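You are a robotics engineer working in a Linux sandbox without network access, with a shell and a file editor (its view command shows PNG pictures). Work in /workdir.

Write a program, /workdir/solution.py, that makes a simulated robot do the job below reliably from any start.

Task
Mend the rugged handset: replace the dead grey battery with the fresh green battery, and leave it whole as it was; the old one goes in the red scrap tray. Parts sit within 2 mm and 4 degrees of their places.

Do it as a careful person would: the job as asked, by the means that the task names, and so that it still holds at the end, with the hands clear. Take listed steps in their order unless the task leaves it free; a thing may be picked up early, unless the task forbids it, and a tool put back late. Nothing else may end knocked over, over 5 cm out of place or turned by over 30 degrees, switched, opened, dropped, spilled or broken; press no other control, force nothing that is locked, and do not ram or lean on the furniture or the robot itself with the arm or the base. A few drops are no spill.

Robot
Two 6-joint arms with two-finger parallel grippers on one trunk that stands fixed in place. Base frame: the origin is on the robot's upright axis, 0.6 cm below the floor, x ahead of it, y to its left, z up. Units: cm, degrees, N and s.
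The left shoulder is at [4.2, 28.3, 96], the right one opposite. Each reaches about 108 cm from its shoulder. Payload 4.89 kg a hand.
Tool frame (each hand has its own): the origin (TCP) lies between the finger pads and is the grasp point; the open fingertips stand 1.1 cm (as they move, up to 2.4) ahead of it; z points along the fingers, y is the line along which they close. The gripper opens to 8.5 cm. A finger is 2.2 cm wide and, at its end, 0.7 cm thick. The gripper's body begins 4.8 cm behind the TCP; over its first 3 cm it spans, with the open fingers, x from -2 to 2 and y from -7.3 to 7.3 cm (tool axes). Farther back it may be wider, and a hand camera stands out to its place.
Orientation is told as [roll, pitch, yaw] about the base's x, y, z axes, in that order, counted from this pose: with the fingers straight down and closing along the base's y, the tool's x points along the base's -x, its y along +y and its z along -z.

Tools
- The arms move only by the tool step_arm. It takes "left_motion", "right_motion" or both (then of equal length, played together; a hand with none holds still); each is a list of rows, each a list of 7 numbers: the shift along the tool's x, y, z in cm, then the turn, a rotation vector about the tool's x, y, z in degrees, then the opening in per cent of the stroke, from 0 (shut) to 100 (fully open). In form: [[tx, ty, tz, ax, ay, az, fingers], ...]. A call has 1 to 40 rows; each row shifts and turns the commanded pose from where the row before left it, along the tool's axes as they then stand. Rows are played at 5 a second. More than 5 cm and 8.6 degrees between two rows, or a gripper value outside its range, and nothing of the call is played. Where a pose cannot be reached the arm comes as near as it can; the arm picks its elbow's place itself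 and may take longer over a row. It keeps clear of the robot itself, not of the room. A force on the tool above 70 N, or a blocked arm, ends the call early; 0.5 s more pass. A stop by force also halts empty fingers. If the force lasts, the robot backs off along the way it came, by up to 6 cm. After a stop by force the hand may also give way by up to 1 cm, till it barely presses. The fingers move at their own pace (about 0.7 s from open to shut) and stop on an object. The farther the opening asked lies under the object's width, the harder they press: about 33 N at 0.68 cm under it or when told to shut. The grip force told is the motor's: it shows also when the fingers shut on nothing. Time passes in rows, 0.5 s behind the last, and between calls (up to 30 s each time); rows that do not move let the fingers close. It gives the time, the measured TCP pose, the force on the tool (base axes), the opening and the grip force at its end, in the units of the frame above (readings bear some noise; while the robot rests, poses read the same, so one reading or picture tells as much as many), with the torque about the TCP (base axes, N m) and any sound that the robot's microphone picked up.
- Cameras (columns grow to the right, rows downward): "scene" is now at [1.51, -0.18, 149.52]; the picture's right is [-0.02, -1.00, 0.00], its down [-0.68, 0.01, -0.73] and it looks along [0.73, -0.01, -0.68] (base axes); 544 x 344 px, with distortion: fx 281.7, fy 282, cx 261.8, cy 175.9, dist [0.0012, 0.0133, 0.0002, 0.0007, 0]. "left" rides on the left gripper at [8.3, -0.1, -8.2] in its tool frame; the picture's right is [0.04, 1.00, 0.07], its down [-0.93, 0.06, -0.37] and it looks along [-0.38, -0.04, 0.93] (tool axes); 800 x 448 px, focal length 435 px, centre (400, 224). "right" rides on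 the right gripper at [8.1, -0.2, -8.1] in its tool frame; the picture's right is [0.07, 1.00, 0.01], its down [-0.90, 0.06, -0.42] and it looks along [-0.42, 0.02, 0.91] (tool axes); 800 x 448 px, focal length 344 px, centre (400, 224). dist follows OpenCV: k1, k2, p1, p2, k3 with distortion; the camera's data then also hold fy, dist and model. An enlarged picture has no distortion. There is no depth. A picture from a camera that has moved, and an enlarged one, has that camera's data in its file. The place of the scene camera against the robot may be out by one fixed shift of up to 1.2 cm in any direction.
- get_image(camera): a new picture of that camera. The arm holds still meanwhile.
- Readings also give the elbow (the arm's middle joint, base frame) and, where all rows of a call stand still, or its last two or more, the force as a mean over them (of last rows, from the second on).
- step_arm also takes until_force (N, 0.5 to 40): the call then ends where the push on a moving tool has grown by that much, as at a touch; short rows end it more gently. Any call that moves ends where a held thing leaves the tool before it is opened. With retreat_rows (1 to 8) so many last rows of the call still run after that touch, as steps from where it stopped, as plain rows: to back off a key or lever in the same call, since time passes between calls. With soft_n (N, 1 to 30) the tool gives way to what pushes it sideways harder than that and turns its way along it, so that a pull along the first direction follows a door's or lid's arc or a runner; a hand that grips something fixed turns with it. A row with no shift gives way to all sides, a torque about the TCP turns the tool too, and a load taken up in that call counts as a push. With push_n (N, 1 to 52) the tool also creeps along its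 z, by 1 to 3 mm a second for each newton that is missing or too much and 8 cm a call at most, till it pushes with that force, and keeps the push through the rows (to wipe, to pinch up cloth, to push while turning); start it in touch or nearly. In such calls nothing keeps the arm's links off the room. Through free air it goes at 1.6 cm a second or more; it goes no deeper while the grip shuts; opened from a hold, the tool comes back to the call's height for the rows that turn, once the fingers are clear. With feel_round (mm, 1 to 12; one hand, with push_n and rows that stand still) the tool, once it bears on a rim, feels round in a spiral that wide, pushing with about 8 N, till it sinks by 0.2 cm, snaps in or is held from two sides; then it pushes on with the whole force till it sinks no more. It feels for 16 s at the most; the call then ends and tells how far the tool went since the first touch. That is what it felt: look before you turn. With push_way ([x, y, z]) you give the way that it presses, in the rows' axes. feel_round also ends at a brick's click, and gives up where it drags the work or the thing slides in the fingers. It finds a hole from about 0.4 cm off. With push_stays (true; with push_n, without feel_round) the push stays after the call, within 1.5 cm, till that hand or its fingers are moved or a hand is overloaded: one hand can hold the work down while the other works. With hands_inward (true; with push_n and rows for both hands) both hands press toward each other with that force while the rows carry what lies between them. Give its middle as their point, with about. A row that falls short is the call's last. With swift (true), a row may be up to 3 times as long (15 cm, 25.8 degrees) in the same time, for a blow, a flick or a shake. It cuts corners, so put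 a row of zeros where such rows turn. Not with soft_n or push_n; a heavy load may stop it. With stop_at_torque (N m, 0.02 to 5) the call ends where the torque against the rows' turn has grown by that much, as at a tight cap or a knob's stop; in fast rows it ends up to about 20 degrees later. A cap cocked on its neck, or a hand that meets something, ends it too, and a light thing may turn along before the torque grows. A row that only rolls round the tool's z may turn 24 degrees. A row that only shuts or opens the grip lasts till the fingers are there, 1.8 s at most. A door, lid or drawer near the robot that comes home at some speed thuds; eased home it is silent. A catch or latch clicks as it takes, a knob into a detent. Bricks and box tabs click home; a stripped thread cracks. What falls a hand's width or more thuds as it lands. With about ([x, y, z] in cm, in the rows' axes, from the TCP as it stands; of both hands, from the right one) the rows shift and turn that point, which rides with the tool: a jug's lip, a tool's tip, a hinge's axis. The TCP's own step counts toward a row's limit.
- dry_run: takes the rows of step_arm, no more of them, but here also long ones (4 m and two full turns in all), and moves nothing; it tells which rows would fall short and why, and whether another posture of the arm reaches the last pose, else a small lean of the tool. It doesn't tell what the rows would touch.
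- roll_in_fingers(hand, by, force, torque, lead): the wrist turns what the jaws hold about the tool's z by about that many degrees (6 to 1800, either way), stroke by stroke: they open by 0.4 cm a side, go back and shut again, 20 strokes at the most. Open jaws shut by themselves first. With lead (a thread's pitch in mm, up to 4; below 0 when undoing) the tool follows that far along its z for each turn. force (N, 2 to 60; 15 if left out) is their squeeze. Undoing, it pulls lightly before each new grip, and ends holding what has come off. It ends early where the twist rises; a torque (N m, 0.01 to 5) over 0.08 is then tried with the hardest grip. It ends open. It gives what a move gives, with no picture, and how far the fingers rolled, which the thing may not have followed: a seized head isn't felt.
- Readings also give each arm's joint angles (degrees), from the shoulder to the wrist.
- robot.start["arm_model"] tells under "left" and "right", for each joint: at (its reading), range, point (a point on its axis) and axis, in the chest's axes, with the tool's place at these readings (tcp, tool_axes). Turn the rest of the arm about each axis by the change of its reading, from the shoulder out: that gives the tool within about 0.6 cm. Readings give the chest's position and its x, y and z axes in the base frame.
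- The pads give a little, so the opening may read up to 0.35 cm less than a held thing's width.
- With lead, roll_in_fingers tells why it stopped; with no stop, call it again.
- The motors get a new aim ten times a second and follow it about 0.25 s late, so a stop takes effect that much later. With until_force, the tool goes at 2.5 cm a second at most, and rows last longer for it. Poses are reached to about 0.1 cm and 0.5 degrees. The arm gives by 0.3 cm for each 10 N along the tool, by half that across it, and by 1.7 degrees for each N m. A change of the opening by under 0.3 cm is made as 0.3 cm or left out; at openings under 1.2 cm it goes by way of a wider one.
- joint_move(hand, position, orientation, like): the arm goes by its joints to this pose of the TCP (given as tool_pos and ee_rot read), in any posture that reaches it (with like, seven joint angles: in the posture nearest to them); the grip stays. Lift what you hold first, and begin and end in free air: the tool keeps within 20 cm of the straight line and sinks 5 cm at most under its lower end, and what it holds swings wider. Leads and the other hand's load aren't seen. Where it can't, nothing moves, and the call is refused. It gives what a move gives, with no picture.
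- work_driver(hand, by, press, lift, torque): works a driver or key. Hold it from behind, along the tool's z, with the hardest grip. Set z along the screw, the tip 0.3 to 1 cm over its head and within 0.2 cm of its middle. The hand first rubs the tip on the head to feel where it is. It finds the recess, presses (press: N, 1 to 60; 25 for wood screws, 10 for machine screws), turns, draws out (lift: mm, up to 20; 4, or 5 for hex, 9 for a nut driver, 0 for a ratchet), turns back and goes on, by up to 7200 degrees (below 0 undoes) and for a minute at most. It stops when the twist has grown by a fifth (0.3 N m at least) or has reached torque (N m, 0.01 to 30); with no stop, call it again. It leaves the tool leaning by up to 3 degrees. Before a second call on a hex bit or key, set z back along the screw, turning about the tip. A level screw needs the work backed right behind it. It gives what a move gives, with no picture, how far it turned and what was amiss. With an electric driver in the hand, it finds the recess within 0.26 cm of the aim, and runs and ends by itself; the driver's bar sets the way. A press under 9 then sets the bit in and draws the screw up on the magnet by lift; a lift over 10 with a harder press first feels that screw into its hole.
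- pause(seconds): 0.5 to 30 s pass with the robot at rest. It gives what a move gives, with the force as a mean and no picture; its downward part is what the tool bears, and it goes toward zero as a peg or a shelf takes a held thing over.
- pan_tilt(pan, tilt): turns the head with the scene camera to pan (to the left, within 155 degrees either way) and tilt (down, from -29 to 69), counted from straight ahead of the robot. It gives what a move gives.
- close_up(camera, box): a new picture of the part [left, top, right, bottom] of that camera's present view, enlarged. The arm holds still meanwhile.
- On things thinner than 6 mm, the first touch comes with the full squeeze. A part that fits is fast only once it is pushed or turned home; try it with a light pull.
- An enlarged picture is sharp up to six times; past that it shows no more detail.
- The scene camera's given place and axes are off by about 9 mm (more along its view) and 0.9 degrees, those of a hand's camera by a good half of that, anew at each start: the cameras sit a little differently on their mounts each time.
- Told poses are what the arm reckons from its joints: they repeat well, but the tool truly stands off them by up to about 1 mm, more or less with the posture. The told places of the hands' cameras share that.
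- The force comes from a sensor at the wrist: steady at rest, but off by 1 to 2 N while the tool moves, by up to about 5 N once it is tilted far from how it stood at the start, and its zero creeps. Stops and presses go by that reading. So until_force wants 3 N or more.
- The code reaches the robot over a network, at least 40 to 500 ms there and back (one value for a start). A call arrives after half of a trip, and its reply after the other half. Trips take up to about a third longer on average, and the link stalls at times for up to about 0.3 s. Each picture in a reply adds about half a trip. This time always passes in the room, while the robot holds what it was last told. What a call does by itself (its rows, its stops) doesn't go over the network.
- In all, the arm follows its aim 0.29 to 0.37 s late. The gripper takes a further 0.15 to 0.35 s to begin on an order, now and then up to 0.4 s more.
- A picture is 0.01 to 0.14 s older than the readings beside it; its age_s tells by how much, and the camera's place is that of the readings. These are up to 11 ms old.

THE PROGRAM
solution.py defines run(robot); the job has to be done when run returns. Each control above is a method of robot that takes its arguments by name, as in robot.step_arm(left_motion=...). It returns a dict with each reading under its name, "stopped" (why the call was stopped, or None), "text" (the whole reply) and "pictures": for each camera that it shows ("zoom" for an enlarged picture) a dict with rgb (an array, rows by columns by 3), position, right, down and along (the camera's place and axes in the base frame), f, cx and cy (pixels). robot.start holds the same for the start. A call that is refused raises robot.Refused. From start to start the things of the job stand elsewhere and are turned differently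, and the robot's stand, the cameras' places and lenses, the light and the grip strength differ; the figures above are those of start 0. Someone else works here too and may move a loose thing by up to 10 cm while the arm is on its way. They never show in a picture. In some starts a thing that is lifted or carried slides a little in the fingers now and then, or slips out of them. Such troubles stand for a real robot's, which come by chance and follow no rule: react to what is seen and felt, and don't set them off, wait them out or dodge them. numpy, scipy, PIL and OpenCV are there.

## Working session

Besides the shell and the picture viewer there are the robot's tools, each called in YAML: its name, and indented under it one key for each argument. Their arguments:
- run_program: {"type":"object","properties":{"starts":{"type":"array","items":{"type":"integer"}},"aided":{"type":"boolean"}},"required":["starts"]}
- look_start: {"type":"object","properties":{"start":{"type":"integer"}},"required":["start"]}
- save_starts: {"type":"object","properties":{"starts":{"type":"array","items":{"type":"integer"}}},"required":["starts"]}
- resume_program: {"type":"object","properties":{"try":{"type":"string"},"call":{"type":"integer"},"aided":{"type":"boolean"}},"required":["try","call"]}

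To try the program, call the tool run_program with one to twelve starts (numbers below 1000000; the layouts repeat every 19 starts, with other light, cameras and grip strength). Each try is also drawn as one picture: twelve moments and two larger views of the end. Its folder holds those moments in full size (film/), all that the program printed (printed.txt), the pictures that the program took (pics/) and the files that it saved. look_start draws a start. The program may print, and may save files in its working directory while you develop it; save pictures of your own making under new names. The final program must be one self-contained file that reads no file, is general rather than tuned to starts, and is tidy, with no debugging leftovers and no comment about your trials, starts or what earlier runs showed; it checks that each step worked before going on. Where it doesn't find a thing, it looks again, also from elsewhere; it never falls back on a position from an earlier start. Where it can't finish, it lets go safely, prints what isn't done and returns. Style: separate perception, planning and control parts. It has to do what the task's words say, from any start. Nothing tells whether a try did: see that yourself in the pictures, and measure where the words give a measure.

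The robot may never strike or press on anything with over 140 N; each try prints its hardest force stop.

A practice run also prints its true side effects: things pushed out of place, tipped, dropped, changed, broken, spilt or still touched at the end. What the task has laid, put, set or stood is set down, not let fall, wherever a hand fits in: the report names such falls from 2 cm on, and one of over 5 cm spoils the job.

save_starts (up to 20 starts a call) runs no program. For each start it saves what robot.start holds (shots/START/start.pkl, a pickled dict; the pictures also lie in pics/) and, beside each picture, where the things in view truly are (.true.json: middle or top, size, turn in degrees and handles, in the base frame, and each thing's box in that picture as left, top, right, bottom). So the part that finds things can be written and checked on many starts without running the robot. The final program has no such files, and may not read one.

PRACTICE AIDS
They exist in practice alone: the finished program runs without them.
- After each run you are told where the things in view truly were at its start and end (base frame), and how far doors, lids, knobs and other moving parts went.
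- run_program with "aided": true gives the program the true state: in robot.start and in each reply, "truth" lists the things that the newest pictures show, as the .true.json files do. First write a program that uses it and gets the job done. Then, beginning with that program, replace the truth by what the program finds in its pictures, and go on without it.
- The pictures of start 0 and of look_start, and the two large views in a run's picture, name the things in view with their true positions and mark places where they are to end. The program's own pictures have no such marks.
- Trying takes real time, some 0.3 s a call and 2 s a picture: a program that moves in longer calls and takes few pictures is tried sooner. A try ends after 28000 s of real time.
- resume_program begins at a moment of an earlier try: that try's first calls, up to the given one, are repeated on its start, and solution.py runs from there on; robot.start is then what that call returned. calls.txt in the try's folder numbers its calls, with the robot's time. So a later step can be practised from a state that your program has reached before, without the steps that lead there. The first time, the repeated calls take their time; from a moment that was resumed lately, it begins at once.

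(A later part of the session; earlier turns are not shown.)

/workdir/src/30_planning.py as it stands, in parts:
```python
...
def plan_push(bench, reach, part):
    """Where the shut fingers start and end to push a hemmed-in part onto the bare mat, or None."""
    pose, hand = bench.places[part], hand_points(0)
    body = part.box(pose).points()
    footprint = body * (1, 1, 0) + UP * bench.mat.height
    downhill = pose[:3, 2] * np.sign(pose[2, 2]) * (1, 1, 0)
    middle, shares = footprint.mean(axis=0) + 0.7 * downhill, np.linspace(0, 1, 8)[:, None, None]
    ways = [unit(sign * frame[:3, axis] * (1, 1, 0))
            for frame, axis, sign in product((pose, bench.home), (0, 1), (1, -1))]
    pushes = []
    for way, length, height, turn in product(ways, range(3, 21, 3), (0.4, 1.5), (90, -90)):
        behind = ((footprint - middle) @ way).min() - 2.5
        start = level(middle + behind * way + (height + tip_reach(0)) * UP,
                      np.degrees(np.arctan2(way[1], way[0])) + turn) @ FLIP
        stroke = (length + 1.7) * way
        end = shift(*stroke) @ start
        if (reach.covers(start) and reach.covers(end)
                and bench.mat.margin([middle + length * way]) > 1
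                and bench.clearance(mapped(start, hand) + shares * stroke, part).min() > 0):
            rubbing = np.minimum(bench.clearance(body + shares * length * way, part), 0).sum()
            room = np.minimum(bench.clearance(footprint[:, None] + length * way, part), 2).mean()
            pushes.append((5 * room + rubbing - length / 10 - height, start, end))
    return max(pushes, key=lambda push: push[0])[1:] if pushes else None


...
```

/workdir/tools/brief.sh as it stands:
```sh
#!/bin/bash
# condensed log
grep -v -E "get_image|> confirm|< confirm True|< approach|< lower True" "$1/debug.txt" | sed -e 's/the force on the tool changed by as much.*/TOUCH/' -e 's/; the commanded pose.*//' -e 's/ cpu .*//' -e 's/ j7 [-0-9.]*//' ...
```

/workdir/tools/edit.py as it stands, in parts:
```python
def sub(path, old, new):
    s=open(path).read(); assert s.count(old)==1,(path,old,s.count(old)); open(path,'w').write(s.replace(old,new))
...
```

```bash
cd /workdir && cat src/40_control.py src/50_job.py
```

```text
# ======================================================================================
# Control
# ======================================================================================

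FINGERS_DOWN = np.diag([-1.0, 1.0, -1.0])
MAX_ROWS, MAX_ROW_TURN = 40, 8.4
TOUCH_FORCE, MAX_PRESS = 5.0, 52.0


class Head:
    """The scene camera."""

    def __init__(self, robot):
        self.robot = robot

    def views(self):
        """A picture from where the head stands, then pictures with the head turned."""
        for aim in (None, (0, 52), (35, 52), (-35, 52), (0, 35)):
            if aim:
                self.robot.pan_tilt(pan=aim[0], tilt=aim[1])
            picture = self.robot.get_image(camera="scene")["pictures"]["scene"]
            yield View(picture, camera_pose(picture))

    def close_up(self, view, place, radius):
        half = np.minimum(radius * view.density(place) / view.shape[0], 0.5) * view.shape
        middle = np.clip(view.project(place), half, view.shape - half)
        box = [int(edge) for edge in (*(middle - half), *(middle + half))]
        picture = self.robot.close_up(camera="scene", box=box)["pictures"]["zoom"]
        return View(picture, camera_pose(picture))


class Arm:
    """One arm with its gripper and its camera. Every move starts from the measured pose."""

    def __init__(self, robot, side):
        self.robot, self.side = robot, side
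        self.reach = Reach(robot.start, side)
        self.mount = np.eye(4)
        self._read(robot.start)
        self.opening = STROKE

    def _read(self, reply):
        turn = Rotation.from_euler("xyz", reply[f"{self.side}_ee_rot"], degrees=True)
        self.pose = rigid(turn.as_matrix() @ FINGERS_DOWN, reply[f"{self.side}_tool_pos"])
        self.width = reply[f"{self.side}_gripper_width"]
        self.push = reply[f"{self.side}_force"][2]
        self.stopped, self.report = reply["stopped"], reply["text"]

    def _play(self, steps, **options):
        rows = [[*map(float, step), float(100 * self.opening / STROKE)] for step in steps]
        for first in range(0, len(rows), MAX_ROWS):
            options[f"{self.side}_motion"] = rows[first:first + MAX_ROWS]
            self._read(self.robot.step_arm(**options))
            if self.stopped:
                break

    def _steps(self, waypoints, pace):
        steps = []
        for start, goal in zip([self.pose, *waypoints], waypoints):
            way = inverse(start) @ goal
            turn = spin_vector(way)
            count = int(max(distance(start, goal) / pace, np.linalg.norm(turn) / MAX_ROW_TURN)) + 1
            steps += [np.r_[spin(-turn * k / count) @ way[:3, 3], turn] / count
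                      for k in range(count)]
        return steps

    def move(self, *waypoints, pace=4.5):
        self._play([*self._steps(waypoints, pace), np.zeros(6)])
        if self.stopped or not near(self.pose, waypoints[-1], 2.0, 5):
            raise Setback(self.stopped or "the arm fell short of its goal")

    def sweep_to(self, goal):
        """Go straight through free air, as near to the goal as the arm reaches."""
        self.move(*self.reach.blend(self.pose, self.reach.drawn_in(goal))[1:])

    def feel(self, goal, pace):
        """Move toward the goal; True if a touch ended the move."""
        self._play(self._steps([goal], pace), until_force=TOUCH_FORCE)
        return bool(self.stopped)

    def grip(self, opening):
        if abs(opening - self.opening) > 0.01:
            self.opening = opening
            self._play(np.zeros((2, 6)))

    def park(self):
        """Go up and back, out of the scene camera's sight and the other arm's way."""
        shoulder = self.reach.shoulder
        self.sweep_to(raised(self.pose, max(shoulder[2] + 20 - self.pose[2, 3], 0)))
        self.sweep_to(rigid(FINGERS_DOWN, shoulder * (1, 1.1, 1) + (24, 0, 42)))

    def view(self):
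        picture = self.robot.get_image(camera=self.side)["pictures"][self.side]
        return View(picture, camera_pose(picture) @ self.mount)

    def touch_top(self, part, pose, doubt):
        """Touch the middle of a level part with shut fingers; returns the height of its top."""
        contact = raised(pose, part.height / 2 + tip_reach(0)) @ FLIP
        self.grip(0)
        self.move(raised(contact, doubt))
        if not self.feel(raised(contact, -doubt), 0.11):
            raise Setback(f"the {part.name} was not felt where it was seen")
        return self.pose[2, 3] - tip_reach(0)


class Hand:
    """Finds, takes, carries and sets down parts with one arm, and checks each of these."""

    def __init__(self, arm, bench):
        self.arm, self.bench = arm, bench
        self.load = self.grasp = None
        self.aim = None     # the tool's pose for the grip that is under way

    def travel(self, goal):
        """Go to the goal or, where things are close under it, to a pose above it."""
        body = hand_points(self.arm.width)
        if self.load:
            body = np.concatenate([body, self.load.box(self.grasp.hold).points()])
        way = self.bench.route(self.arm.reach.blend(self.arm.pose, goal), body, self.load)
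        self.arm.move(way[0], *way, pace=3.0 if self.load else 4.5)

    # ---- Finding

    def stations(self, last):
        """Places to look at: where a thing was last known to be, then all over the mat."""
        mat = self.bench.mat
        if last is not None:
            yield np.r_[last[:2, 3], mat.height]
        for x, y in ((0, 0), (0, -16), (18, -16), (18, 2), (-20, 2), (-20, -16), (-36, -6)):
            yield mapped(mat.plane, (x, y, 0))

    def look_round(self, place):
        """Pictures of a place from high above it, from three sides."""
        self.arm.grip(STROKE)
        for turn in (70, 0, -70):
            with suppress(Setback):
                self.travel(self.arm.reach.drawn_in(viewpoint(place, self.bench.front + turn, 20)))
            yield self.arm.view()

    def note(self, part, pose):
        """Keep a pose that a picture gave, if the part can lie there."""
        if pose is None or not -0.7 < pose[2, 3] - self.bench.mat.height < 8:
            return False
        sunk = self.bench.mat.height - 0.2 - part.box(pose).points()[:, 2].min()
        self.bench.places[part] = raised(pose, max(sunk, 0))
        return True

    def search(self, part):
        possible = partial(self.bench.bears, part)
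        for place in self.stations(self.bench.places.get(part)):
            if self.note(part, locate_fallen(list(self.look_round(place)), part, place, possible)):
                return
        raise Stuck(f"the {part.name} is nowhere to be seen")

    def search_tray(self):
        for place in self.stations(self.bench.tray):
            for view in self.look_round(place):
                self.bench.tray = locate_tray(view, self.bench.mat.height)
                if self.bench.tray is not None:
                    return
        raise Stuck("the scrap tray is nowhere to be seen")

    def confirm(self, part):
        """Look at a part that should be in view; True if it lies about where it was expected."""
        expected = self.bench.places[part]
        if self.note(part, relocate(self.arm.view(), part, expected)):
            return near(self.bench.places[part], expected, 1.5, 8)
        self.search(part)
        return False

    def inspect(self, part):
        """Take a close look at a part that lies level."""
        self.arm.grip(STROKE)
        self.travel(backed_off(raised(self.bench.places[part], 2) @ FLIP, 8))
        self.confirm(part)

    # ---- Taking

    def push_clear(self, part, start, end):
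        """Push a part out of a tight place with the shut fingers."""
        self.bench.failed_grips.clear()
        self.arm.grip(0)
        self.travel(raised(start, 7))
        if not self.arm.feel(start, 0.4):
            self.arm.feel(end, 0.5)
        self.withdraw()
        self.search(part)

    def choose_grasp(self, part, favourite=None):
        bench, reach = self.bench, self.arm.reach
        grasp = plan_grasp(bench, reach, part, bench.places[part], favourite)
        push = (grasp is None or len(bench.failed_grips) >= 2) and plan_push(bench, reach, part)
        if push:
            self.push_clear(part, *push)
            raise Setback(f"the {part.name} had to be pushed clear")
        if grasp is None:
            raise Stuck(f"the {part.name} is out of reach")
        return grasp

    def approach(self, part):
        """Bring the open fingers close over a part, following it if it has been moved."""
        grasp = self.choose_grasp(part)
        for attempt in range(7):
            tool = inverse(grasp.hold)
            self.aim = self.bench.places[part] @ tool
            self.arm.grip(grasp.width + FINGER_PLAY)
            self.travel(backed_off(self.aim, 8))
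            steady = self.confirm(part)
            better = self.choose_grasp(part, grasp)
            if steady and (attempt > 2 or near(better.hold, grasp.hold, 0.01, 1)):
                self.arm.move(self.bench.places[part] @ tool @ shift(z=-2.5), pace=1.5)
                if self.confirm(part):
                    return grasp
                better = self.choose_grasp(part)
            grasp = better
        raise Setback(f"the {part.name} is not where it was seen")

    def take(self, part, grasp):
        """Grip the part as deep as may be: feel for what it lies on, and shut just above that."""
        arm = self.arm
        tool = self.bench.places[part] @ inverse(grasp.hold)
        spare = tip_reach(grasp.width) - tip_reach(arm.opening) + TIP_GAP
        if arm.feel(tool @ shift(z=-1.4), 0.4) or arm.feel(tool @ shift(z=spare + 0.4), 0.14):
            felt = arm.pose @ shift(z=-spare)
            if (inverse(felt) @ tool)[2, 3] > 0.4:
                raise Setback(f"the fingers did not get down beside the {part.name}")
            tool = felt
        arm.move(tool)
        arm.grip(0)
        if abs(arm.width - grasp.width) > 0.3:
            arm.grip(grasp.width + FINGER_PLAY)
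            raise Setback(f"the fingers did not close on the {part.name}")
        self.load, self.grasp, self.aim = part, grasp, None
        self.bench.failed_grips.clear()

    def holding(self):
        return self.load is not None and abs(self.arm.width - self.grasp.width) < 0.45

    def load_pose(self):
        return self.arm.pose @ self.grasp.hold

    def check_load(self):
        """See how the part sits in the fingers; returns its pose."""
        pose = None
        if self.holding():
            pose = locate_held(self.arm.view(), self.load, self.load_pose())
        if pose is None:
            raise Setback(f"the {self.load.name} has slipped")
        self.grasp = self.grasp._replace(hold=inverse(self.arm.pose) @ pose)
        return pose

    def pick(self, part):
        self.take(part, self.approach(part))

    def pick_square(self, part):
        """Take a part as the handset needs it, after laying it out afresh if need be."""
        for _ in range(5):
            self.pick(part)
            if self.grasp.grade == SQUARE:
                return
            self.lay_aside()
        raise Setback(f"the {part.name} cannot be taken squarely")

    def pull_loose(self):
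        """Draw the gripped part straight up, out of its catches."""
        arm, start = self.arm, self.arm.pose
        arm.move(raised(start, 1.7), pace=0.2)
        if distance(arm.pose, start) < 1.0:
            name = self.load.name
            self.let_go()
            raise Setback(f"the {name} did not come loose")

    # ---- Setting down

    def carry(self, spot):
        self.travel(spot @ inverse(self.grasp.hold))

    def lower(self, spot, tolerance):
        """Lower the held part toward a pose until it rests; True if it got that low."""
        for height, pace in ((1.4, 0.5), (0.7, 0.2), (-0.7, 0.1)):
            self.check_load()
            if self.arm.feel(raised(spot, height) @ inverse(self.grasp.hold), pace):
                return self.check_load()[2, 3] - spot[2, 3] < tolerance
        return False

    def let_go(self):
        self.bench.places[self.load] = self.load_pose()
        self.load = None
        self.arm.grip(self.grasp.width + FINGER_PLAY)
        self.withdraw()

    def withdraw(self):
        arm = self.arm
        arm.move(arm.pose @ shift(z=-2.5), arm.reach.drawn_in(backed_off(arm.pose, 8)), pace=2)

    def lay_aside(self):
        """Set the held part down on a free place of the mat."""
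        part = self.load
        spot = plan_spot(self.bench, self.arm.reach, part, self.grasp, self.load_pose())
        try:
            self.carry(spot)
            if not self.lower(spot, 1.2 if self.grasp.grade == TIPPING else 0.4):
                raise Setback(f"something lies where the {part.name} was to go")
        except Setback:
            self.bench.blocked_spots.append(spot)
            raise
        self.let_go()
        self.confirm(part)

    def lay_in_tray(self):
        """Set the held part down in the scrap tray, following the tray if it has been moved."""
        bench, part = self.bench, self.load

        def spot():
            return plan_tray_spot(bench, self.arm.reach, part, self.grasp, self.load_pose())

        for _ in range(4):
            self.carry(raised(spot(), TRAY_SIZE[2] + 0.7))
            expected, tray = bench.tray, locate_tray(self.arm.view(), bench.mat.height)
            bench.tray = tray
            if tray is None or distance(tray, expected) < 1.0:
                break
        if tray is None or not self.lower(spot(), 0.5):
            bench.tray = None
            raise Setback("the scrap tray is not where it was seen")
        self.let_go()
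        bench.places[part] = laid_flat(bench.places[part])
        self.confirm(part)

    def insert(self, seat, tolerance):
        """Lay the held part into its seat on the handset; where it rides up, try close by."""
        part = self.load
        self.carry(seat)
        self.check_load()
        if self.grasp.hold[2, 3] + part.height / 2 < tip_reach(self.grasp.width) - 0.08:
            raise Setback(f"the fingertips stand out below the {part.name}")
        for x, y in ((0, 0), (0, 0), (0.12, 0), (-0.12, 0), (0, 0.12), (0, -0.12)):
            if self.lower(seat @ shift(x, y), tolerance):
                self.let_go()
                self.confirm(part)
                return
            self.arm.move(raised(self.arm.pose, 1.6))
        raise Setback(f"the {part.name} did not go into its seat")

    def press_home(self, part, seat):
        """Press on a part, a little harder each time, until it is heard to snap in."""
        arm = self.arm
        arm.touch_top(part, seat, 0.8)
        for _ in range(14):
            if "snap" in arm.report or arm.push > MAX_PRESS:
                break
            arm.move(raised(arm.pose, -0.2))
        snapped = "snap" in arm.report
        arm.move(raised(arm.pose, 2.5))
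        if not snapped and arm.touch_top(part, seat, 0.8) > seat[2, 3] + part.height / 2 + 0.08:
            raise Setback(f"the {part.name} did not snap in")
        self.withdraw()
        arm.grip(STROKE)
        self.confirm(part)

    def recover(self):
        """End with an empty hand, clear of the work, and with its last load found."""
        if self.aim is not None:
            self.bench.failed_grips.append(self.aim)
            self.aim = None
        if self.holding():
            self.lay_aside()
            return
        lost, self.load = self.load, None
        if lost:
            self.bench.places[lost] = self.load_pose()
        with suppress(Setback):
            self.withdraw()
        if lost:
            self.search(lost)


# ======================================================================================
# The job
# ======================================================================================

class Job:
    """The steps of the repair. Each does only what is left of it to do, so that all of them can
    be gone through again after a setback."""

    ATTEMPTS = 16

    def __init__(self, robot):
        self.head = Head(robot)
        self.arms = [Arm(robot, side) for side in ("left", "right")]
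        self.setbacks = (Setback, robot.Refused)
        self.bench = self.hand = None
        self.bay_seen = False
        self.steps = {"find the handset, the fresh battery and the scrap tray": self.survey,
                      "take the cover off": self.remove_cover,
                      "put the dead battery in the scrap tray": self.scrap_dead_battery,
                      "lay the fresh battery in the handset": self.fit_fresh_battery,
                      "put the cover back on": self.refit_cover}
        self.undone = list(self.steps)

    def work(self):
        for attempt in range(self.ATTEMPTS):
            try:
                if attempt and self.hand:
                    self.hand.recover()
                for number, step in enumerate(self.steps.values()):
                    self.undone = list(self.steps)[number:]
                    step()
                return
            except self.setbacks as setback:
                print(f"Setback: {setback}")
        raise Stuck("too many setbacks")

    def spot_handset(self):
        """The scene camera's overview of the bench, and the cover's pose if it had nominal size."""
        cover = make_cover(1.0)
        for view in self.head.views():
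            for place in cover_candidates(view)[:4]:
                zoom = self.head.close_up(view, place, 16)
                pose = locate(zoom, cover, depth_planes(zoom, place, 0.24), 4)
                if pose is not None and tilt_of(pose) < 15:
                    return self.head.close_up(view, pose[:3, 3], 50), laid_flat(pose)
        raise Stuck("the handset is nowhere to be seen")

    @staticmethod
    def measure_handset(arm, rough):
        """Calibrate the hand's camera on the fitted cover; returns the cover's pose and scale."""
        cover, pose, own = rough.cover, rough.home, heading_of(rough.home)
        side = np.sign(wrapped(own - rough.front))
        views, poses = [], []
        for heading, height in ((rough.front, 25), (rough.front - 60 * side, 10),
                                (rough.front + 20 * side, 9), (own, 16), (own, 8)):
            arm.sweep_to(viewpoint(pose[:3, 3], heading, height))
            view = arm.view()
            spread, radius = (0.16, 4) if views else (0.32, 10)
            pose = locate(view, cover, [pose, *depth_planes(view, pose[:3, 3], spread)], radius)
            if pose is None:
                raise Setback("the hand's camera did not find the cover")
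            views.append(view)
            poses.append(pose)
        correction, home, scale = calibrate(views, cover, poses)
        cover = make_cover(scale)
        rise = arm.touch_top(cover, home, 2.1) - cover.height / 2 - home[2, 3]
        arm.mount = arm.mount @ inverse(view.pose) @ raised(view.pose, rise) @ correction
        arm.move(raised(arm.pose, 2))
        return raised(home, rise), scale

    def map_bench(self):
        """Find the handset, choose the arm that suits its place, and measure it with that arm."""
        for arm in self.arms:
            arm.park()
            arm.grip(STROKE)
        overview, spotted = self.spot_handset()
        rough = Bench(overview, spotted, 1.0)
        arm = min(self.arms, key=lambda candidate: candidate.reach.strain(rough))
        home, scale = self.measure_handset(arm, rough)
        overview.align(spotted[:3, 3], home[:3, 3])
        self.bench = Bench(overview, home, scale)
        self.hand = Hand(arm, self.bench)

    def survey(self):
        if self.bench is None:
            self.map_bench()
        if self.bench.fresh not in self.bench.places:
            self.hand.search(self.bench.fresh)
        if self.bench.tray is None:
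            self.hand.search_tray()

    def remove_cover(self):
        bench, hand = self.bench, self.hand
        if bench.places[bench.cover][2, 3] > bench.mat.height + bench.cover.height:
            hand.pick(bench.cover)
            hand.pull_loose()
            hand.lay_aside()

    def scrap_dead_battery(self):
        bench, hand = self.bench, self.hand
        if bench.in_tray(bench.dead):
            return
        grasp = hand.approach(bench.dead)
        if not self.bay_seen and distance(bench.places[bench.dead], bench.bay) < 0.6:
            bench.bay = laid_flat(bench.places[bench.dead])
        self.bay_seen = True
        hand.take(bench.dead, grasp)
        hand.pull_loose()
        hand.lay_in_tray()
        if not bench.in_tray(bench.dead):
            raise Setback("the dead battery does not lie in the scrap tray")

    def fit_fresh_battery(self):
        bench, hand = self.bench, self.hand

        def seated():
            return near(bench.places[bench.fresh], bench.bay, 0.25, 2.5)

        if seated():
            hand.inspect(bench.fresh)
        if not seated():
            hand.pick_square(bench.fresh)
            hand.insert(bench.bay, 0.15)
        if not seated():
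            raise Setback("the fresh battery does not lie flat in its bay")

    def refit_cover(self):
        bench, hand = self.bench, self.hand
        hand.pick_square(bench.cover)
        hand.insert(bench.home, 0.28)
        hand.press_home(bench.cover, bench.home)
        if not near(bench.places[bench.cover], bench.home, 0.2, 2.5):
            raise Setback("the cover does not sit as it did")

    def leave(self):
        """Set down what is still held, and lift the hand clear of the bench."""
        hand = self.hand
        try:
            if hand and hand.holding():
                hand.arm.feel(raised(hand.arm.pose, -15), 0.3)
                hand.let_go()
            for arm in [hand.arm] if hand else self.arms:
                arm.park()
        except self.setbacks as setback:
            print(f"The hand did not get all the way back: {setback}")


def run(robot):
    job = Job(robot)
    try:
        job.work()
        print("Done: the handset is whole with the fresh battery, and the dead one is in the tray.")
    except Exception as reason:
        print(f"Stopped: {reason}. Not done: {'; '.join(job.undone)}.")
    job.leave()
```

```bash
cd /workdir && cat dev/trace.py dev/fuzz5.py dev/fuzz2.py; ls runs/032_start67 runs/032_start67/pics | tail -40; cat tools/show.py
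```

```text
# ---- development wrapper
import builtins, time, traceback, pickle
np.set_printoptions(precision=2, suppress=True, linewidth=200)
_LOG = open('debug.txt', 'w')
def dbg(*a): builtins.print(*a, file=_LOG, flush=True)
def print(*a): builtins.print(*a); dbg('PRINT', *a)
def _fmt(x):
    if isinstance(x, np.ndarray) and x.shape == (4, 4): return '<%s h%.1f t%.1f>' % (x[:3, 3], heading_of(x), tilt_of(x))
    if isinstance(x, Part): return x.name
    if isinstance(x, Grasp): return 'Grasp(%s w%.2f %s)' % (_fmt(x.hold), x.width, x.grade)
    if isinstance(x, (float, np.floating)): return '%.3f' % x
    if isinstance(x, tuple): return '(' + ', '.join(map(_fmt, x)) + ')'
    if isinstance(x, (int, bool, str, np.bool_)) or x is None: return str(x)
    return '.'
def _wrap(owner, name, before=True):
    f = getattr(owner, name) if owner else globals()[name]
    def g(*a, **k):
        if before: dbg('>', name, *[s for s in map(_fmt, a) if s != '.'])
        t = time.process_time(); r = f(*a, **k)
        if r is not None or not before: dbg('  <', name, _fmt(r), 'cpu %.1f' % (time.process_time() - t))
        return r
    if owner: setattr(owner, name, g)
    else: globals()[name] = g
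for _n in 'search search_tray confirm approach take pull_loose lower let_go lay_aside lay_in_tray insert press_home recover inspect push_clear'.split():
    if hasattr(Hand, _n): _wrap(Hand, _n)
for _n in 'survey remove_cover scrap_dead_battery fit_fresh_battery refit_cover leave'.split(): _wrap(Job, _n)
_wrap(Arm, 'touch_top'); _wrap(Reach, 'strain', False)
_wrap(Hand, 'choose_grasp', False)
for _n in 'locate_tray plan_spot plan_tray_spot plan_push calibrate'.split(): _wrap(None, _n, False)
_best = best_fit
def best_fit(fits):
    seen = []
    def it():
        for f in fits: seen.append(f.support); yield f
    r = _best(it()); dbg('  fit', _fmt(r.pose), 'support %.2f of %d' % (max(seen, default=0), len(seen))); return r
class _Robot:
    hook = None
    def __init__(s, r): s.r = r; s.start = r.start; s.Refused = r.Refused; s.n = 0; s.known = {}; s.time = 0
    def __getattr__(s, name):
        def call(**k):
            r = getattr(s.r, name)(**k); s.n += 1
            if name == 'step_arm':
                h = 'left' if 'left_motion' in k else 'right'; s.time = r['time']
                extra = [x[:110] for x in r['text'].split('\n') if not x.startswith(('time', 'left_', 'right_', 'chest', 'head', 'left joints', 'right joints'))]
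                dbg('   #%d %.1f' % (s.n, r['time']), h[0], len(k[h + '_motion']), 'feel' if 'until_force' in k else '', r[h + '_tool_pos'], r[h + '_ee_rot'], 'F', r[h + '_force'], 'w', r[h + '_gripper_width'], 'j7', r[h + '_joint angles'][6], *extra)
            else: dbg('   #%d' % s.n, name, k.get('camera', k))
            for t in r.get('truth') or []:
                if 'batter' in t['name'] or 'scrap' in t['name']:
                    v = (t['centre'], t['yaw'], t['tilt'])
                    if s.known.get(t['name']) != v: s.known[t['name']] = v; dbg('          TRUE', t['name'], *v)
            return r
        return call
_view = Arm.view
_VIEWS = {}
def _v(self):
    v = _view(self); _VIEWS[self.robot.n] = (v.pose, self.pose, v.focal); return v
Arm.view = _v
_work = Job.work
def _w(self):
    try: _work(self)
    except Stuck: raise
    except Exception: print(traceback.format_exc()); raise
Job.work = _w
_run = run
def run(robot):
    r = _Robot(robot)
    try: _run(r)
    except Exception: print(traceback.format_exc())
    pickle.dump(_VIEWS, open('views.pkl', 'wb'))
    print('calls', r.n, 'time', r.time)
_check = Hand.check_load
def _c(self):
    old = self.grasp.hold; r = _check(self); d = inverse(old) @ self.grasp.hold
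    dbg('  HOLD', self.load.name, d[:3, 3], spin_vector(d), 'SLID' if not near(old, self.grasp.hold, 0.25, 3) else ''); return r
Hand.check_load = _c


# ---- deliberate drops along the real carry path
FUZZ = {'dead battery': 0, 'fresh battery': 0, 'cover': 5}
_carry = Hand.carry
_rng = []
def carry(hand, goal):
    b, arm, part = hand.bench, hand.arm, hand.load
    if not _rng: _rng.append(np.random.default_rng(int(b.home[0, 3] * 1000)))
    rng = _rng[0]
    to_mat = traceback.extract_stack()[-2].name == 'lay_aside'
    if FUZZ[part.name] <= 0 or (to_mat and FUZZ[part.name] < 5): return _carry(hand, goal)
    FUZZ[part.name] -= 1
    body = np.concatenate([hand_points(arm.width), part.box(hand.grasp.hold).points()])
    way = b.route(arm.reach.blend(arm.pose, goal @ inverse(hand.grasp.hold)), body, part)
    share = rng.uniform(.55, .85); share = 1 - share if to_mat else share
    t = share * (len(way) - 1); k = int(t)
    last = rigid(way[k][:3, :3], way[k][:3, 3] + (t - k) * (way[k + 1] - way[k])[:3, 3])
    arm.move(way[0], *way[:k + 1], last, pace=3.0)
    arm.grip(min(hand.grasp.width + 1.5, STROKE))
    arm.robot.pause(seconds=0.5)
    raise Setback('FUZZ drop ' + part.name)
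Hand.carry = carry
_search = Hand.search
def search(hand, part):
    _search(hand, part); _SEEN.append('%s%.0f' % (part.name[0], tilt_of(hand.bench.places[part]))); dbg('PRINT found', _SEEN[-1])
Hand.search = search
_SEEN = []
def print(*a):
    t = ' '.join(map(str, a)); dbg('PRINT', t)
    if t.startswith('Setback'):
        if 'FUZZ' not in t: _SEEN.append('slip' if 'left the tool' in t else '[' + t[13:33] + ']')
    elif t.startswith('calls'): builtins.print(*_SEEN[:20])
    else: builtins.print(t[:5] if t.startswith('Done') else t)
_search2 = Hand.search
def search2(hand, part):
    _search2(hand, part)
    if 12 < tilt_of(hand.bench.places[part]) < 175: hand.bench.failed_grips += [np.eye(4)] * 2
Hand.search = search2


# ---- deliberate drops in the middle of the real job
FUZZ = {'dead battery': 2, 'fresh battery': 3, 'cover': 0}
_carry = Hand.carry
_rng = []
def carry(hand, goal):
    b, arm, part = hand.bench, hand.arm, hand.load
    if not _rng: _rng.append(np.random.default_rng(int(b.home[0, 3] * 1000)))
    rng = _rng[0]
    to_mat = traceback.extract_stack()[-2].name == 'lay_aside'
    if FUZZ[part.name] <= 0 or to_mat: return _carry(hand, goal)
    FUZZ[part.name] -= 1
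    for _ in range(200):
        kind = rng.random()
        if kind < .5: frame, x, y = b.home, rng.uniform(-9, 11), rng.choice([-1, 1]) * rng.uniform(2, 4)
        elif kind < .7: frame, x, y = b.home, rng.choice([-1, 1]) * rng.uniform(7, 12), rng.uniform(-3, 3)
        elif kind < .85 or part is b.fresh: frame, x, y = b.home, rng.uniform(-6, 6), rng.uniform(-2, 2)
        else: frame, x, y = b.tray, np.sign((b.home[:3, 3] - b.tray[:3, 3]) @ b.tray[:3, 0]) * rng.uniform(2.5, 7), rng.uniform(-4, 4)
        now = arm.pose @ hand.grasp.hold
        flat = turned(now, swing(now[:3, 2] * np.sign(-hand.grasp.hold[2, 2]), UP))
        flat = turned(flat, UP * (heading_of(b.home) - heading_of(flat) + rng.normal() * 40))
        spot = rigid(flat[:3, :3], (*mapped(frame, (x, y, 0))[:2], b.mat.height + rng.uniform(4.5, 6)))
        if arm.reach.covers(spot @ inverse(hand.grasp.hold)): break
    _carry(hand, spot)
    arm.grip(min(hand.grasp.width + 1.5, STROKE))
    arm.robot.pause(seconds=0.5)
    raise Setback('FUZZ drop ' + part.name)
Hand.carry = carry
_search = Hand.search
def search(hand, part):
    _search(hand, part); _SEEN.append('%s%.0f' % (part.name[0], tilt_of(hand.bench.places[part]))); dbg('PRINT found', _SEEN[-1])
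Hand.search = search
_SEEN = []
def print(*a):
    t = ' '.join(map(str, a)); dbg('PRINT', t)
    if t.startswith('Setback'):
        if 'FUZZ' not in t: _SEEN.append('slip' if 'left the tool' in t else '[' + t[13:40] + ']')
    elif t.startswith('calls'): builtins.print(*_SEEN[:30])
    else: builtins.print(t[:5] if t.startswith('Done') else t)
234_right.json
234_right.png
237_right.json
237_right.png
239_right.json
239_right.png
246_right.json
246_right.png
249_right.json
249_right.png
251_right.json
251_right.png
258_right.json
258_right.png
267_right.json
267_right.png
269_right.json
269_right.png
271_right.json
271_right.png
274_right.json
274_right.png
277_right.json
277_right.png
280_right.json
280_right.png
286_right.json
286_right.png
289_right.json
289_right.png
291_right.json
291_right.png
298_right.json
298_right.png
307_right.json
307_right.png
309_right.json
309_right.png
311_right.json
311_right.png
exec(open('/workdir/tools/logs.py').read())
# usage: show.py out run:call ...
ims=[]
for a in sys.argv[2:]:
    run,calls=a.split(':'); calls=list(map(int,calls.split(',')))
    for n,v,fit,ctx,part,scale in logged('/workdir/runs/'+run):
        if n in calls:
            im=np.uint8(v.rgb[:,:,::-1]).copy(); cv2.putText(im,'%s #%d'%(run,n),(135,20),0,.7,(255,0,255),2); ims.append(im)
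cols=3; ims=[cv2.resize(i[:,130:670],None,fx=1,fy=1) for i in ims]
while len(ims)%cols: ims.append(ims[0]*0)
cv2.imwrite(sys.argv[1],np.vstack([np.hstack(ims[i:i+cols]) for i in range(0,len(ims),cols)]))
```

```bash
cd /workdir && python3 tools/show.py tmp/v67.png 032_start67:209,211,225,227,229,237 && tools/brief.sh runs/032_start67 | grep -n -E "TRUE yellow|PRINT" | head -60
```

```text
4:          TRUE yellow battery cover [58.3, -4.3, 77.6] -86.0 0
49:          TRUE yellow battery cover [58.3, -4.4, 79.4] -86.0 0
53:          TRUE yellow battery cover [55.4, -4.5, 80.1] -86.0 0
55:          TRUE yellow battery cover [50.9, -3.6, 74.5] -88.0 0
57:PRINT Setback: FUZZ drop cover
67:PRINT found c0
164:PRINT Setback: the fingers did not get down beside the cover
187:PRINT Setback: the fingers did not get down beside the cover
206:          TRUE yellow battery cover [50.9, -2.5, 74.5] -87.0 0
214:PRINT found c0
215:PRINT Setback: the cover had to be pushed clear
237:PRINT Setback: the fingers did not get down beside the cover
260:PRINT Setback: the fingers did not get down beside the cover
279:          TRUE yellow battery cover [50.8, -1.9, 74.5] -87.0 0
287:PRINT found c0
288:PRINT Setback: the cover had to be pushed clear
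310:PRINT Setback: the fingers did not get down beside the cover
333:PRINT Setback: the fingers did not get down beside the cover
352:          TRUE yellow battery cover [50.8, -0.4, 74.5] -86.0 0
360:PRINT found c0
361:PRINT Setback: the cover had to be pushed clear
383:PRINT Setback: the fingers did not get down beside the cover
406:PRINT Setback: the fingers did not get down beside the cover
425:          TRUE yellow battery cover [50.8, -0.3, 74.5] -86.0 0
433:PRINT found c0
434:PRINT Setback: the cover had to be pushed clear
456:PRINT Setback: the fingers did not get down beside the cover
479:PRINT Setback: the fingers did not get down beside the cover
498:          TRUE yellow battery cover [50.7, 0.4, 76.7] -86.0 20
500:          TRUE yellow battery cover [50.7, 1.0, 74.5] -85.0 0
507:PRINT found c0
508:PRINT Setback: the cover had to be pushed clear
509:PRINT Stopped: too many setbacks. Not done: put the cover back on.
513:PRINT calls 268 time 532.9
```

View /workdir/tmp/v67.png

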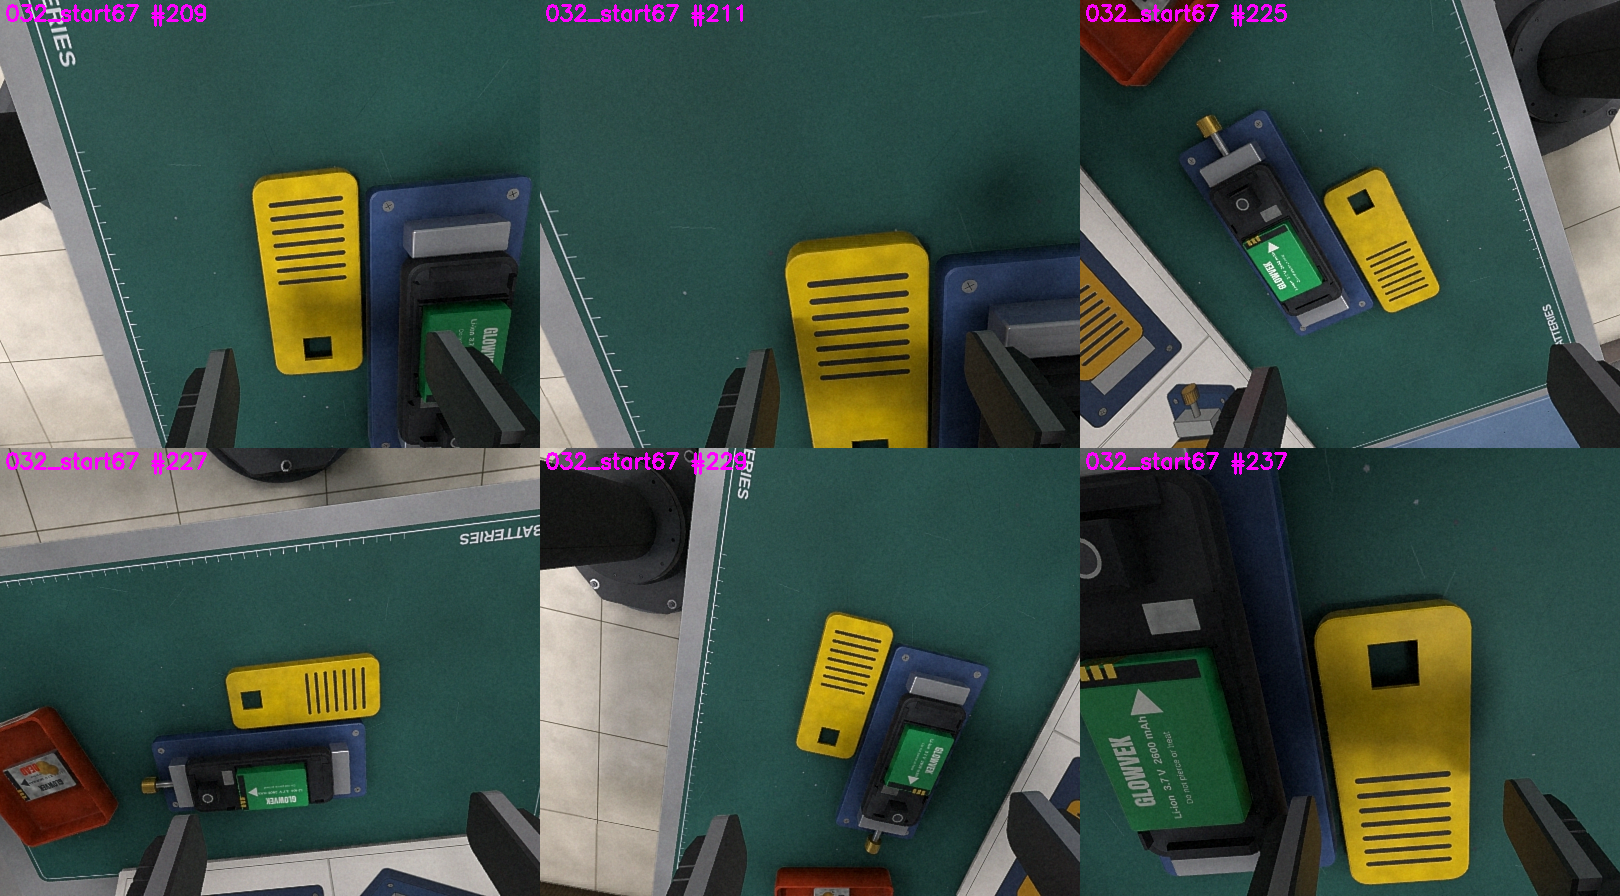

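```bash
cd /workdir && cp -r src tmp/src_v5 && python3 - <<'E'
exec(open('tools/edit.py').read())
sub(L, "(0.4, 1.5), (90, -90)):", "(0.4, 1.5), (0, 180)):")
E
tools/build.sh dev/trace.py dev/fuzz5.py; cat tools/edit.py; cat tools/build.sh
```

```text
1756 solution.py
def sub(path, old, new):
    s=open(path).read(); assert s.count(old)==1,(path,old,s.count(old)); open(path,'w').write(s.replace(old,new))
def between(path, start, end, new):
    s=open(path).read(); a=s.index(start); b=s.index(end,a); open(path,'w').write(s[:a]+new+s[b:])
H='src/00_head.py'; M='src/10_parts.py'; P='src/20_perception.py'; S='src/21_survey.py'; L='src/30_planning.py'; C='src/40_control.py'; J='src/50_job.py'
#!/bin/bash
# usage: build.sh [extra dev files]
cd /workdir; cat src/*.py "$@" > solution.py; python3 -c "import ast;ast.parse(open('solution.py').read())"; wc -l solution.py
```

run_program:
  starts: [67,66,68]
  aided: true

```text
start 67: the program ran to its end; ended at 676 s after 341 calls; force stops 0; side effects: none; picture: runs/033_start67/film.png
truly, at the start (base frame, cm): fresh green battery middle [53.5, 26.1, 74.4], turned -59.0 degrees; yellow battery cover middle [58.3, -4.3, 77.6], turned -86.0 degrees; cell tray top [58.5, -25.3, 74.3], turned -71.0 degrees; blue plug middle [59.8, 28.2, 74.6], turned -116.0 degrees; blue plug middle [61.7, 36.6, 74.6], turned -86.0 degrees; red scrap tray middle [58.5, -25.3, 75.2], turned -71.0 degrees; white plug middle [61.6, 38.8, 74.5], turned -100.0 degrees; leaflet middle [79.4, 3.1, 88.3], turned -84.0 degrees; blue lead middle [48.8, 33.6, 74.2]; white lead middle [49.6, 40.1, 74.2]; white plug middle [55.2, 49.5, 74.5], turned -24.0 degrees
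truly, at the end (base frame, cm): fresh green battery middle [58.2, -3.2, 77.5], turned -86.0 degrees; yellow battery cover middle [58.3, -4.3, 77.6], turned -86.0 degrees; dead grey battery middle [58.6, -25.3, 74.8], turned -71.0 degrees; cell tray top [58.5, -25.3, 74.3], turned -71.0 degrees
Done:
c42 c42 [cover had to be push] c42 [cover had to be push] c0 [cover had to be push] c18 c180 c0 c25 c23 [cover had to be push] c0 [cover had to be push] c5

start 66: the program ran to its end; ended at 758 s after 306 calls; force stops 0; side effects: none; picture: runs/033_start66/film.png
truly, at the start (base frame, cm): fresh green battery middle [46.0, 15.9, 75.4], turned 161.0 degrees; yellow battery cover middle [56.2, -10.3, 78.7], turned -97.0 degrees; cell tray top [53.6, -29.3, 75.3], turned -78.0 degrees; blue plug middle [66.7, 24.5, 75.6], turned -97.0 degrees; blue plug middle [66.1, 26.0, 75.6], turned -98.0 degrees; blue lead middle [54.5, 23.5, 75.2]; red scrap tray middle [53.6, -29.3, 76.2], turned -78.0 degrees; white lead middle [61.9, 34.1, 75.2]; white plug middle [72.5, 34.7, 75.5], turned -64.0 degrees; leaflet middle [76.8, -7.9, 88.1], turned -90.0 degrees; white plug middle [70.7, 40.7, 75.5], turned -30.0 degrees
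truly, at the end (base frame, cm): fresh green battery middle [56.3, -9.2, 78.6], turned -97.0 degrees; yellow battery cover middle [52.0, -7.0, 77.8], turned -121.0 degrees; dead grey battery middle [53.6, -29.2, 75.8], turned -78.0 degrees; cell tray top [53.6, -29.3, 75.3], turned -78.0 degrees
Stopped: too many setbacks. Not done: take the cover off; put the dead battery in the scrap tray; lay the fresh battery in the handset; put the cover back on.
c180 c0 c39 c39 [cover had to be push] c39 [cover had to be push] c39 [cover had to be push] c39 [cover had to be push] c39 [cover had to be push] c39 [cover had to be push] c39 [cover had to be push] c39 [cover had to be push] c39

start 68: the program ran to its end; ended at 712 s after 351 calls; force stops 0; side effects: none; picture: runs/033_start68/film.png
truly, at the start (base frame, cm): fresh green battery middle [76.3, 6.2, 75.4], turned 94.0 degrees; yellow battery cover middle [62.2, 6.0, 78.9], turned -131.0 degrees; cell tray top [49.6, -6.2, 75.3], turned -137.0 degrees; blue lead middle [77.2, 37.4, 75.1]; red scrap tray middle [49.6, -6.2, 76.2], turned -137.0 degrees; blue plug middle [85.4, 28.4, 75.6], turned -95.0 degrees; blue plug middle [87.5, 35.0, 75.6], turned 178.0 degrees; leaflet middle [88.1, -8.4, 89.0], turned -129.0 degrees; white lead middle [90.7, 43.8, 75.1]
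truly, at the end (base frame, cm): fresh green battery middle [63.1, 6.9, 78.8], turned -131.0 degrees; yellow battery cover middle [62.2, 6.0, 78.9], turned -131.0 degrees; dead grey battery middle [49.4, -6.3, 75.8], turned -137.0 degrees; cell tray top [49.6, -6.2, 75.3], turned -137.0 degrees
Done:
c175 f0 slip f5 c0 c33 c0 [cover had to be push] c40 c0 [cover had to be push] c26 c39 c0 [cover had to be push]
```

```bash
cd /workdir && for s in 67 66 68; do echo == $s; tools/brief.sh runs/033_start$s | grep -A9 "> push_clear" | grep -E "push_clear|feel|TRUE y" | cut -c1-150 | head -24; done
```

```text
== 67
> push_clear cover <[ 53.93 -12.4   76.74] h93.8 t180.0> <[52.62  7.25 76.74] h93.8 t180.0>
   #45 96.2 r 22 feel [53.95, -12.39, 76.9] [0.0, -0.3, -86.2] F [-0.4, 0.1, 0.6] w 0.0 stopped in row 22 (right hand): TOUCH
> push_clear cover <[ 53.92 -12.41  76.74] h93.8 t180.0> <[52.61  7.25 76.74] h93.8 t180.0>
   #57 130.4 r 24 feel [53.86, -12.39, 76.89] [0.2, 0.0, -86.3] F [0.0, 0.1, 1.1] w 0.0 stopped in row 24 (right hand): TOUCH
> push_clear cover <[ 53.91 -12.41  76.74] h93.8 t180.0> <[52.6   7.25 76.74] h93.8 t180.0>
   #69 164.5 r 24 feel [53.96, -12.37, 76.91] [-0.2, -0.3, -86.3] F [0.1, 0.3, 1.9] w 0.0
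   #70 173.2 r 40 feel [52.64, 7.11, 76.85] [-0.2, 0.1, -86.3] F [0.3, 0.3, 0.7] w 0.0
          TRUE yellow battery cover [57.2, 13.2, 74.5] -122.0 0
> push_clear cover <[54.22 -7.72 77.84] h97.6 t180.0> <[52.4   5.86 77.84] h97.6 t180.0>
   #237 478.8 r 22 feel [54.13, -7.73, 77.83] [-0.1, 0.1, -82.0] F [0.8, 0.8, -0.4] w 0.0
   #238 482.6 r 28 feel [53.37, -1.16, 77.86] [-0.1, 0.0, -82.0] F [0.5, -0.8, -0.1] w 0.0 stopped in row 16 (right hand): TOUCH
          TRUE yellow battery cover [53.4, 2.8, 76.9] 177.0 14
          TRUE yellow battery cover [53.5, 2.8, 76.5] 176.0 23
> push_clear cover <[53.78 -3.31 77.84] h93.8 t180.0> <[53.07  7.37 77.84] h93.8 t180.0>
   #250 516.0 r 25 feel [53.77, -3.23, 77.97] [-0.3, -0.1, -86.1] F [0.5, 0.5, 0.4] w 0.0
   #251 521.1 r 22 feel [53.13, 7.32, 77.76] [-0.4, -0.1, -86.1] F [-0.2, 0.2, -1.1] w 0.0
          TRUE yellow battery cover [55.1, 9.8, 74.5] 165.0 0
== 66
> push_clear cover <[ 50.48 -16.29  77.72] h83.0 t180.0> <[52.52  0.28 77.72] h83.0 t180.0>
   #136 263.7 r 23 feel [50.51, -16.24, 77.9] [0.2, 0.1, -96.9] F [-1.3, -0.2, 3.4] w 0.0
   #137 264.9 r 34 feel [50.62, -16.01, 77.9] [0.2, 0.2, -96.9] F [-0.7, 1.9, 3.3] w 0.0 stopped in row 3 (right hand): TOUCH
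> push_clear cover <[ 50.49 -16.3   77.72] h83.0 t180.0> <[52.53  0.27 77.72] h83.0 t180.0>
   #149 300.7 r 24 feel [50.49, -16.29, 77.89] [0.1, 0.1, -97.0] F [-0.9, -0.5, 0.9] w 0.0
   #150 302.3 r 34 feel [50.61, -15.38, 77.88] [0.1, 0.1, -97.0] F [-0.4, -0.1, -0.2] w 0.0 stopped in row 4 (right hand): TOUCH
> push_clear cover <[ 50.47 -16.3   77.72] h83.0 t180.0> <[52.51  0.27 77.72] h83.0 t180.0>
   #162 337.9 r 24 feel [50.36, -16.3, 77.91] [0.0, -0.4, -96.8] F [0.1, 0.0, 1.1] w 0.0 stopped in row 24 (right hand): TOUCH
> push_clear cover <[ 50.48 -16.31  77.72] h83.0 t180.0> <[52.52  0.26 77.72] h83.0 t180.0>
   #174 373.3 r 24 feel [50.5, -16.28, 77.91] [-0.3, -0.3, -97.3] F [-0.5, -0.2, -0.1] w 0.0 stopped in row 24 (right hand): TOUCH
> push_clear cover <[ 50.48 -16.31  77.72] h83.0 t180.0> <[52.52  0.27 77.72] h83.0 t180.0>
   #186 408.7 r 24 feel [50.43, -16.24, 77.89] [-0.1, -0.2, -97.0] F [-0.8, 0.3, 1.3] w 0.0 stopped in row 24 (right hand): TOUCH
> push_clear cover <[ 50.48 -16.31  77.72] h83.0 t180.0> <[52.52  0.26 77.72] h83.0 t180.0>
   #198 444.3 r 24 feel [50.4, -16.34, 77.88] [-0.1, 0.1, -97.2] F [-0.5, -0.8, 0.2] w 0.0 stopped in row 24 (right hand): TOUCH
> push_clear cover <[ 50.48 -16.31  77.72] h83.0 t180.0> <[52.52  0.26 77.72] h83.0 t180.0>
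   #210 479.5 r 24 feel [50.49, -16.28, 77.9] [0.2, 0.0, -96.8] F [-0.2, -1.1, 2.0] w 0.0
   #211 480.7 r 34 feel [50.48, -16.19, 77.89] [0.2, 0.1, -96.8] F [-1.1, 0.5, 1.3] w 0.0 stopped in row 2 (right hand): TOUCH
> push_clear cover <[ 50.46 -16.3   77.72] h83.0 t180.0> <[52.51  0.28 77.72] h83.0 t180.0>
   #223 516.1 r 24 feel [50.41, -16.29, 77.89] [0.2, -0.4, -97.0] F [-0.6, -0.4, 0.5] w 0.0 stopped in row 24 (right hand): TOUCH
> push_clear cover <[ 50.48 -16.31  77.72] h83.0 t180.0> <[52.53  0.27 77.72] h83.0 t180.0>
   #235 551.0 r 24 feel [50.47, -16.27, 77.89] [-0.1, 0.0, -96.9] F [-0.4, 0.2, 0.6] w 0.0 stopped in row 24 (right hand): TOUCH
> push_clear cover <[ 50.48 -16.3   77.72] h83.0 t180.0> <[52.52  0.27 77.72] h83.0 t180.0>
   #247 586.4 r 24 feel [50.48, -16.27, 77.91] [0.1, 0.2, -97.0] F [-0.5, 0.1, 0.8] w 0.0 stopped in row 24 (right hand): TOUCH
> push_clear cover <[ 50.47 -16.29  77.72] h83.0 t180.0> <[52.51  0.28 77.72] h83.0 t180.0>
== 68
> push_clear cover <[53.36  2.69 78.75] h49.0 t180.0> <[66.28 17.56 78.75] h49.0 t180.0>
   #170 343.1 l 22 feel [53.37, 2.69, 78.69] [0.1, 0.0, -131.1] F [0.1, -1.1, 0.1] w 0.0
   #171 352.0 l 40 feel [66.22, 17.51, 78.71] [0.2, 0.0, -131.1] F [0.8, -0.9, -0.4] w 0.0
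          TRUE yellow battery cover [64.7, 19.7, 75.5] -174.0 0
> push_clear cover <[56.15  6.5  78.75] h49.0 t180.0> <[65.14 16.85 78.75] h49.0 t180.0>
   #224 453.6 l 22 feel [56.17, 6.5, 78.66] [-0.1, 0.1, -131.0] F [0.1, -0.9, 0.7] w 0.0
   #225 460.0 l 28 feel [65.12, 16.83, 78.66] [-0.1, 0.1, -131.0] F [0.0, -1.8, -0.3] w 0.0
          TRUE yellow battery cover [71.5, 20.4, 75.5] -177.0 0
> push_clear cover <[53.59  3.35 78.75] h49.0 t180.0> <[66.51 18.22 78.75] h49.0 t180.0>
   #303 613.8 l 22 feel [53.56, 3.37, 78.9] [0.1, 0.1, -130.7] F [0.9, -0.7, 0.2] w 0.0
   #304 622.6 l 40 feel [66.38, 18.19, 78.89] [0.1, 0.0, -131.2] F [0.5, -1.2, 0.9] w 0.0
          TRUE yellow battery cover [71.3, 20.4, 75.5] -176.0 0
```

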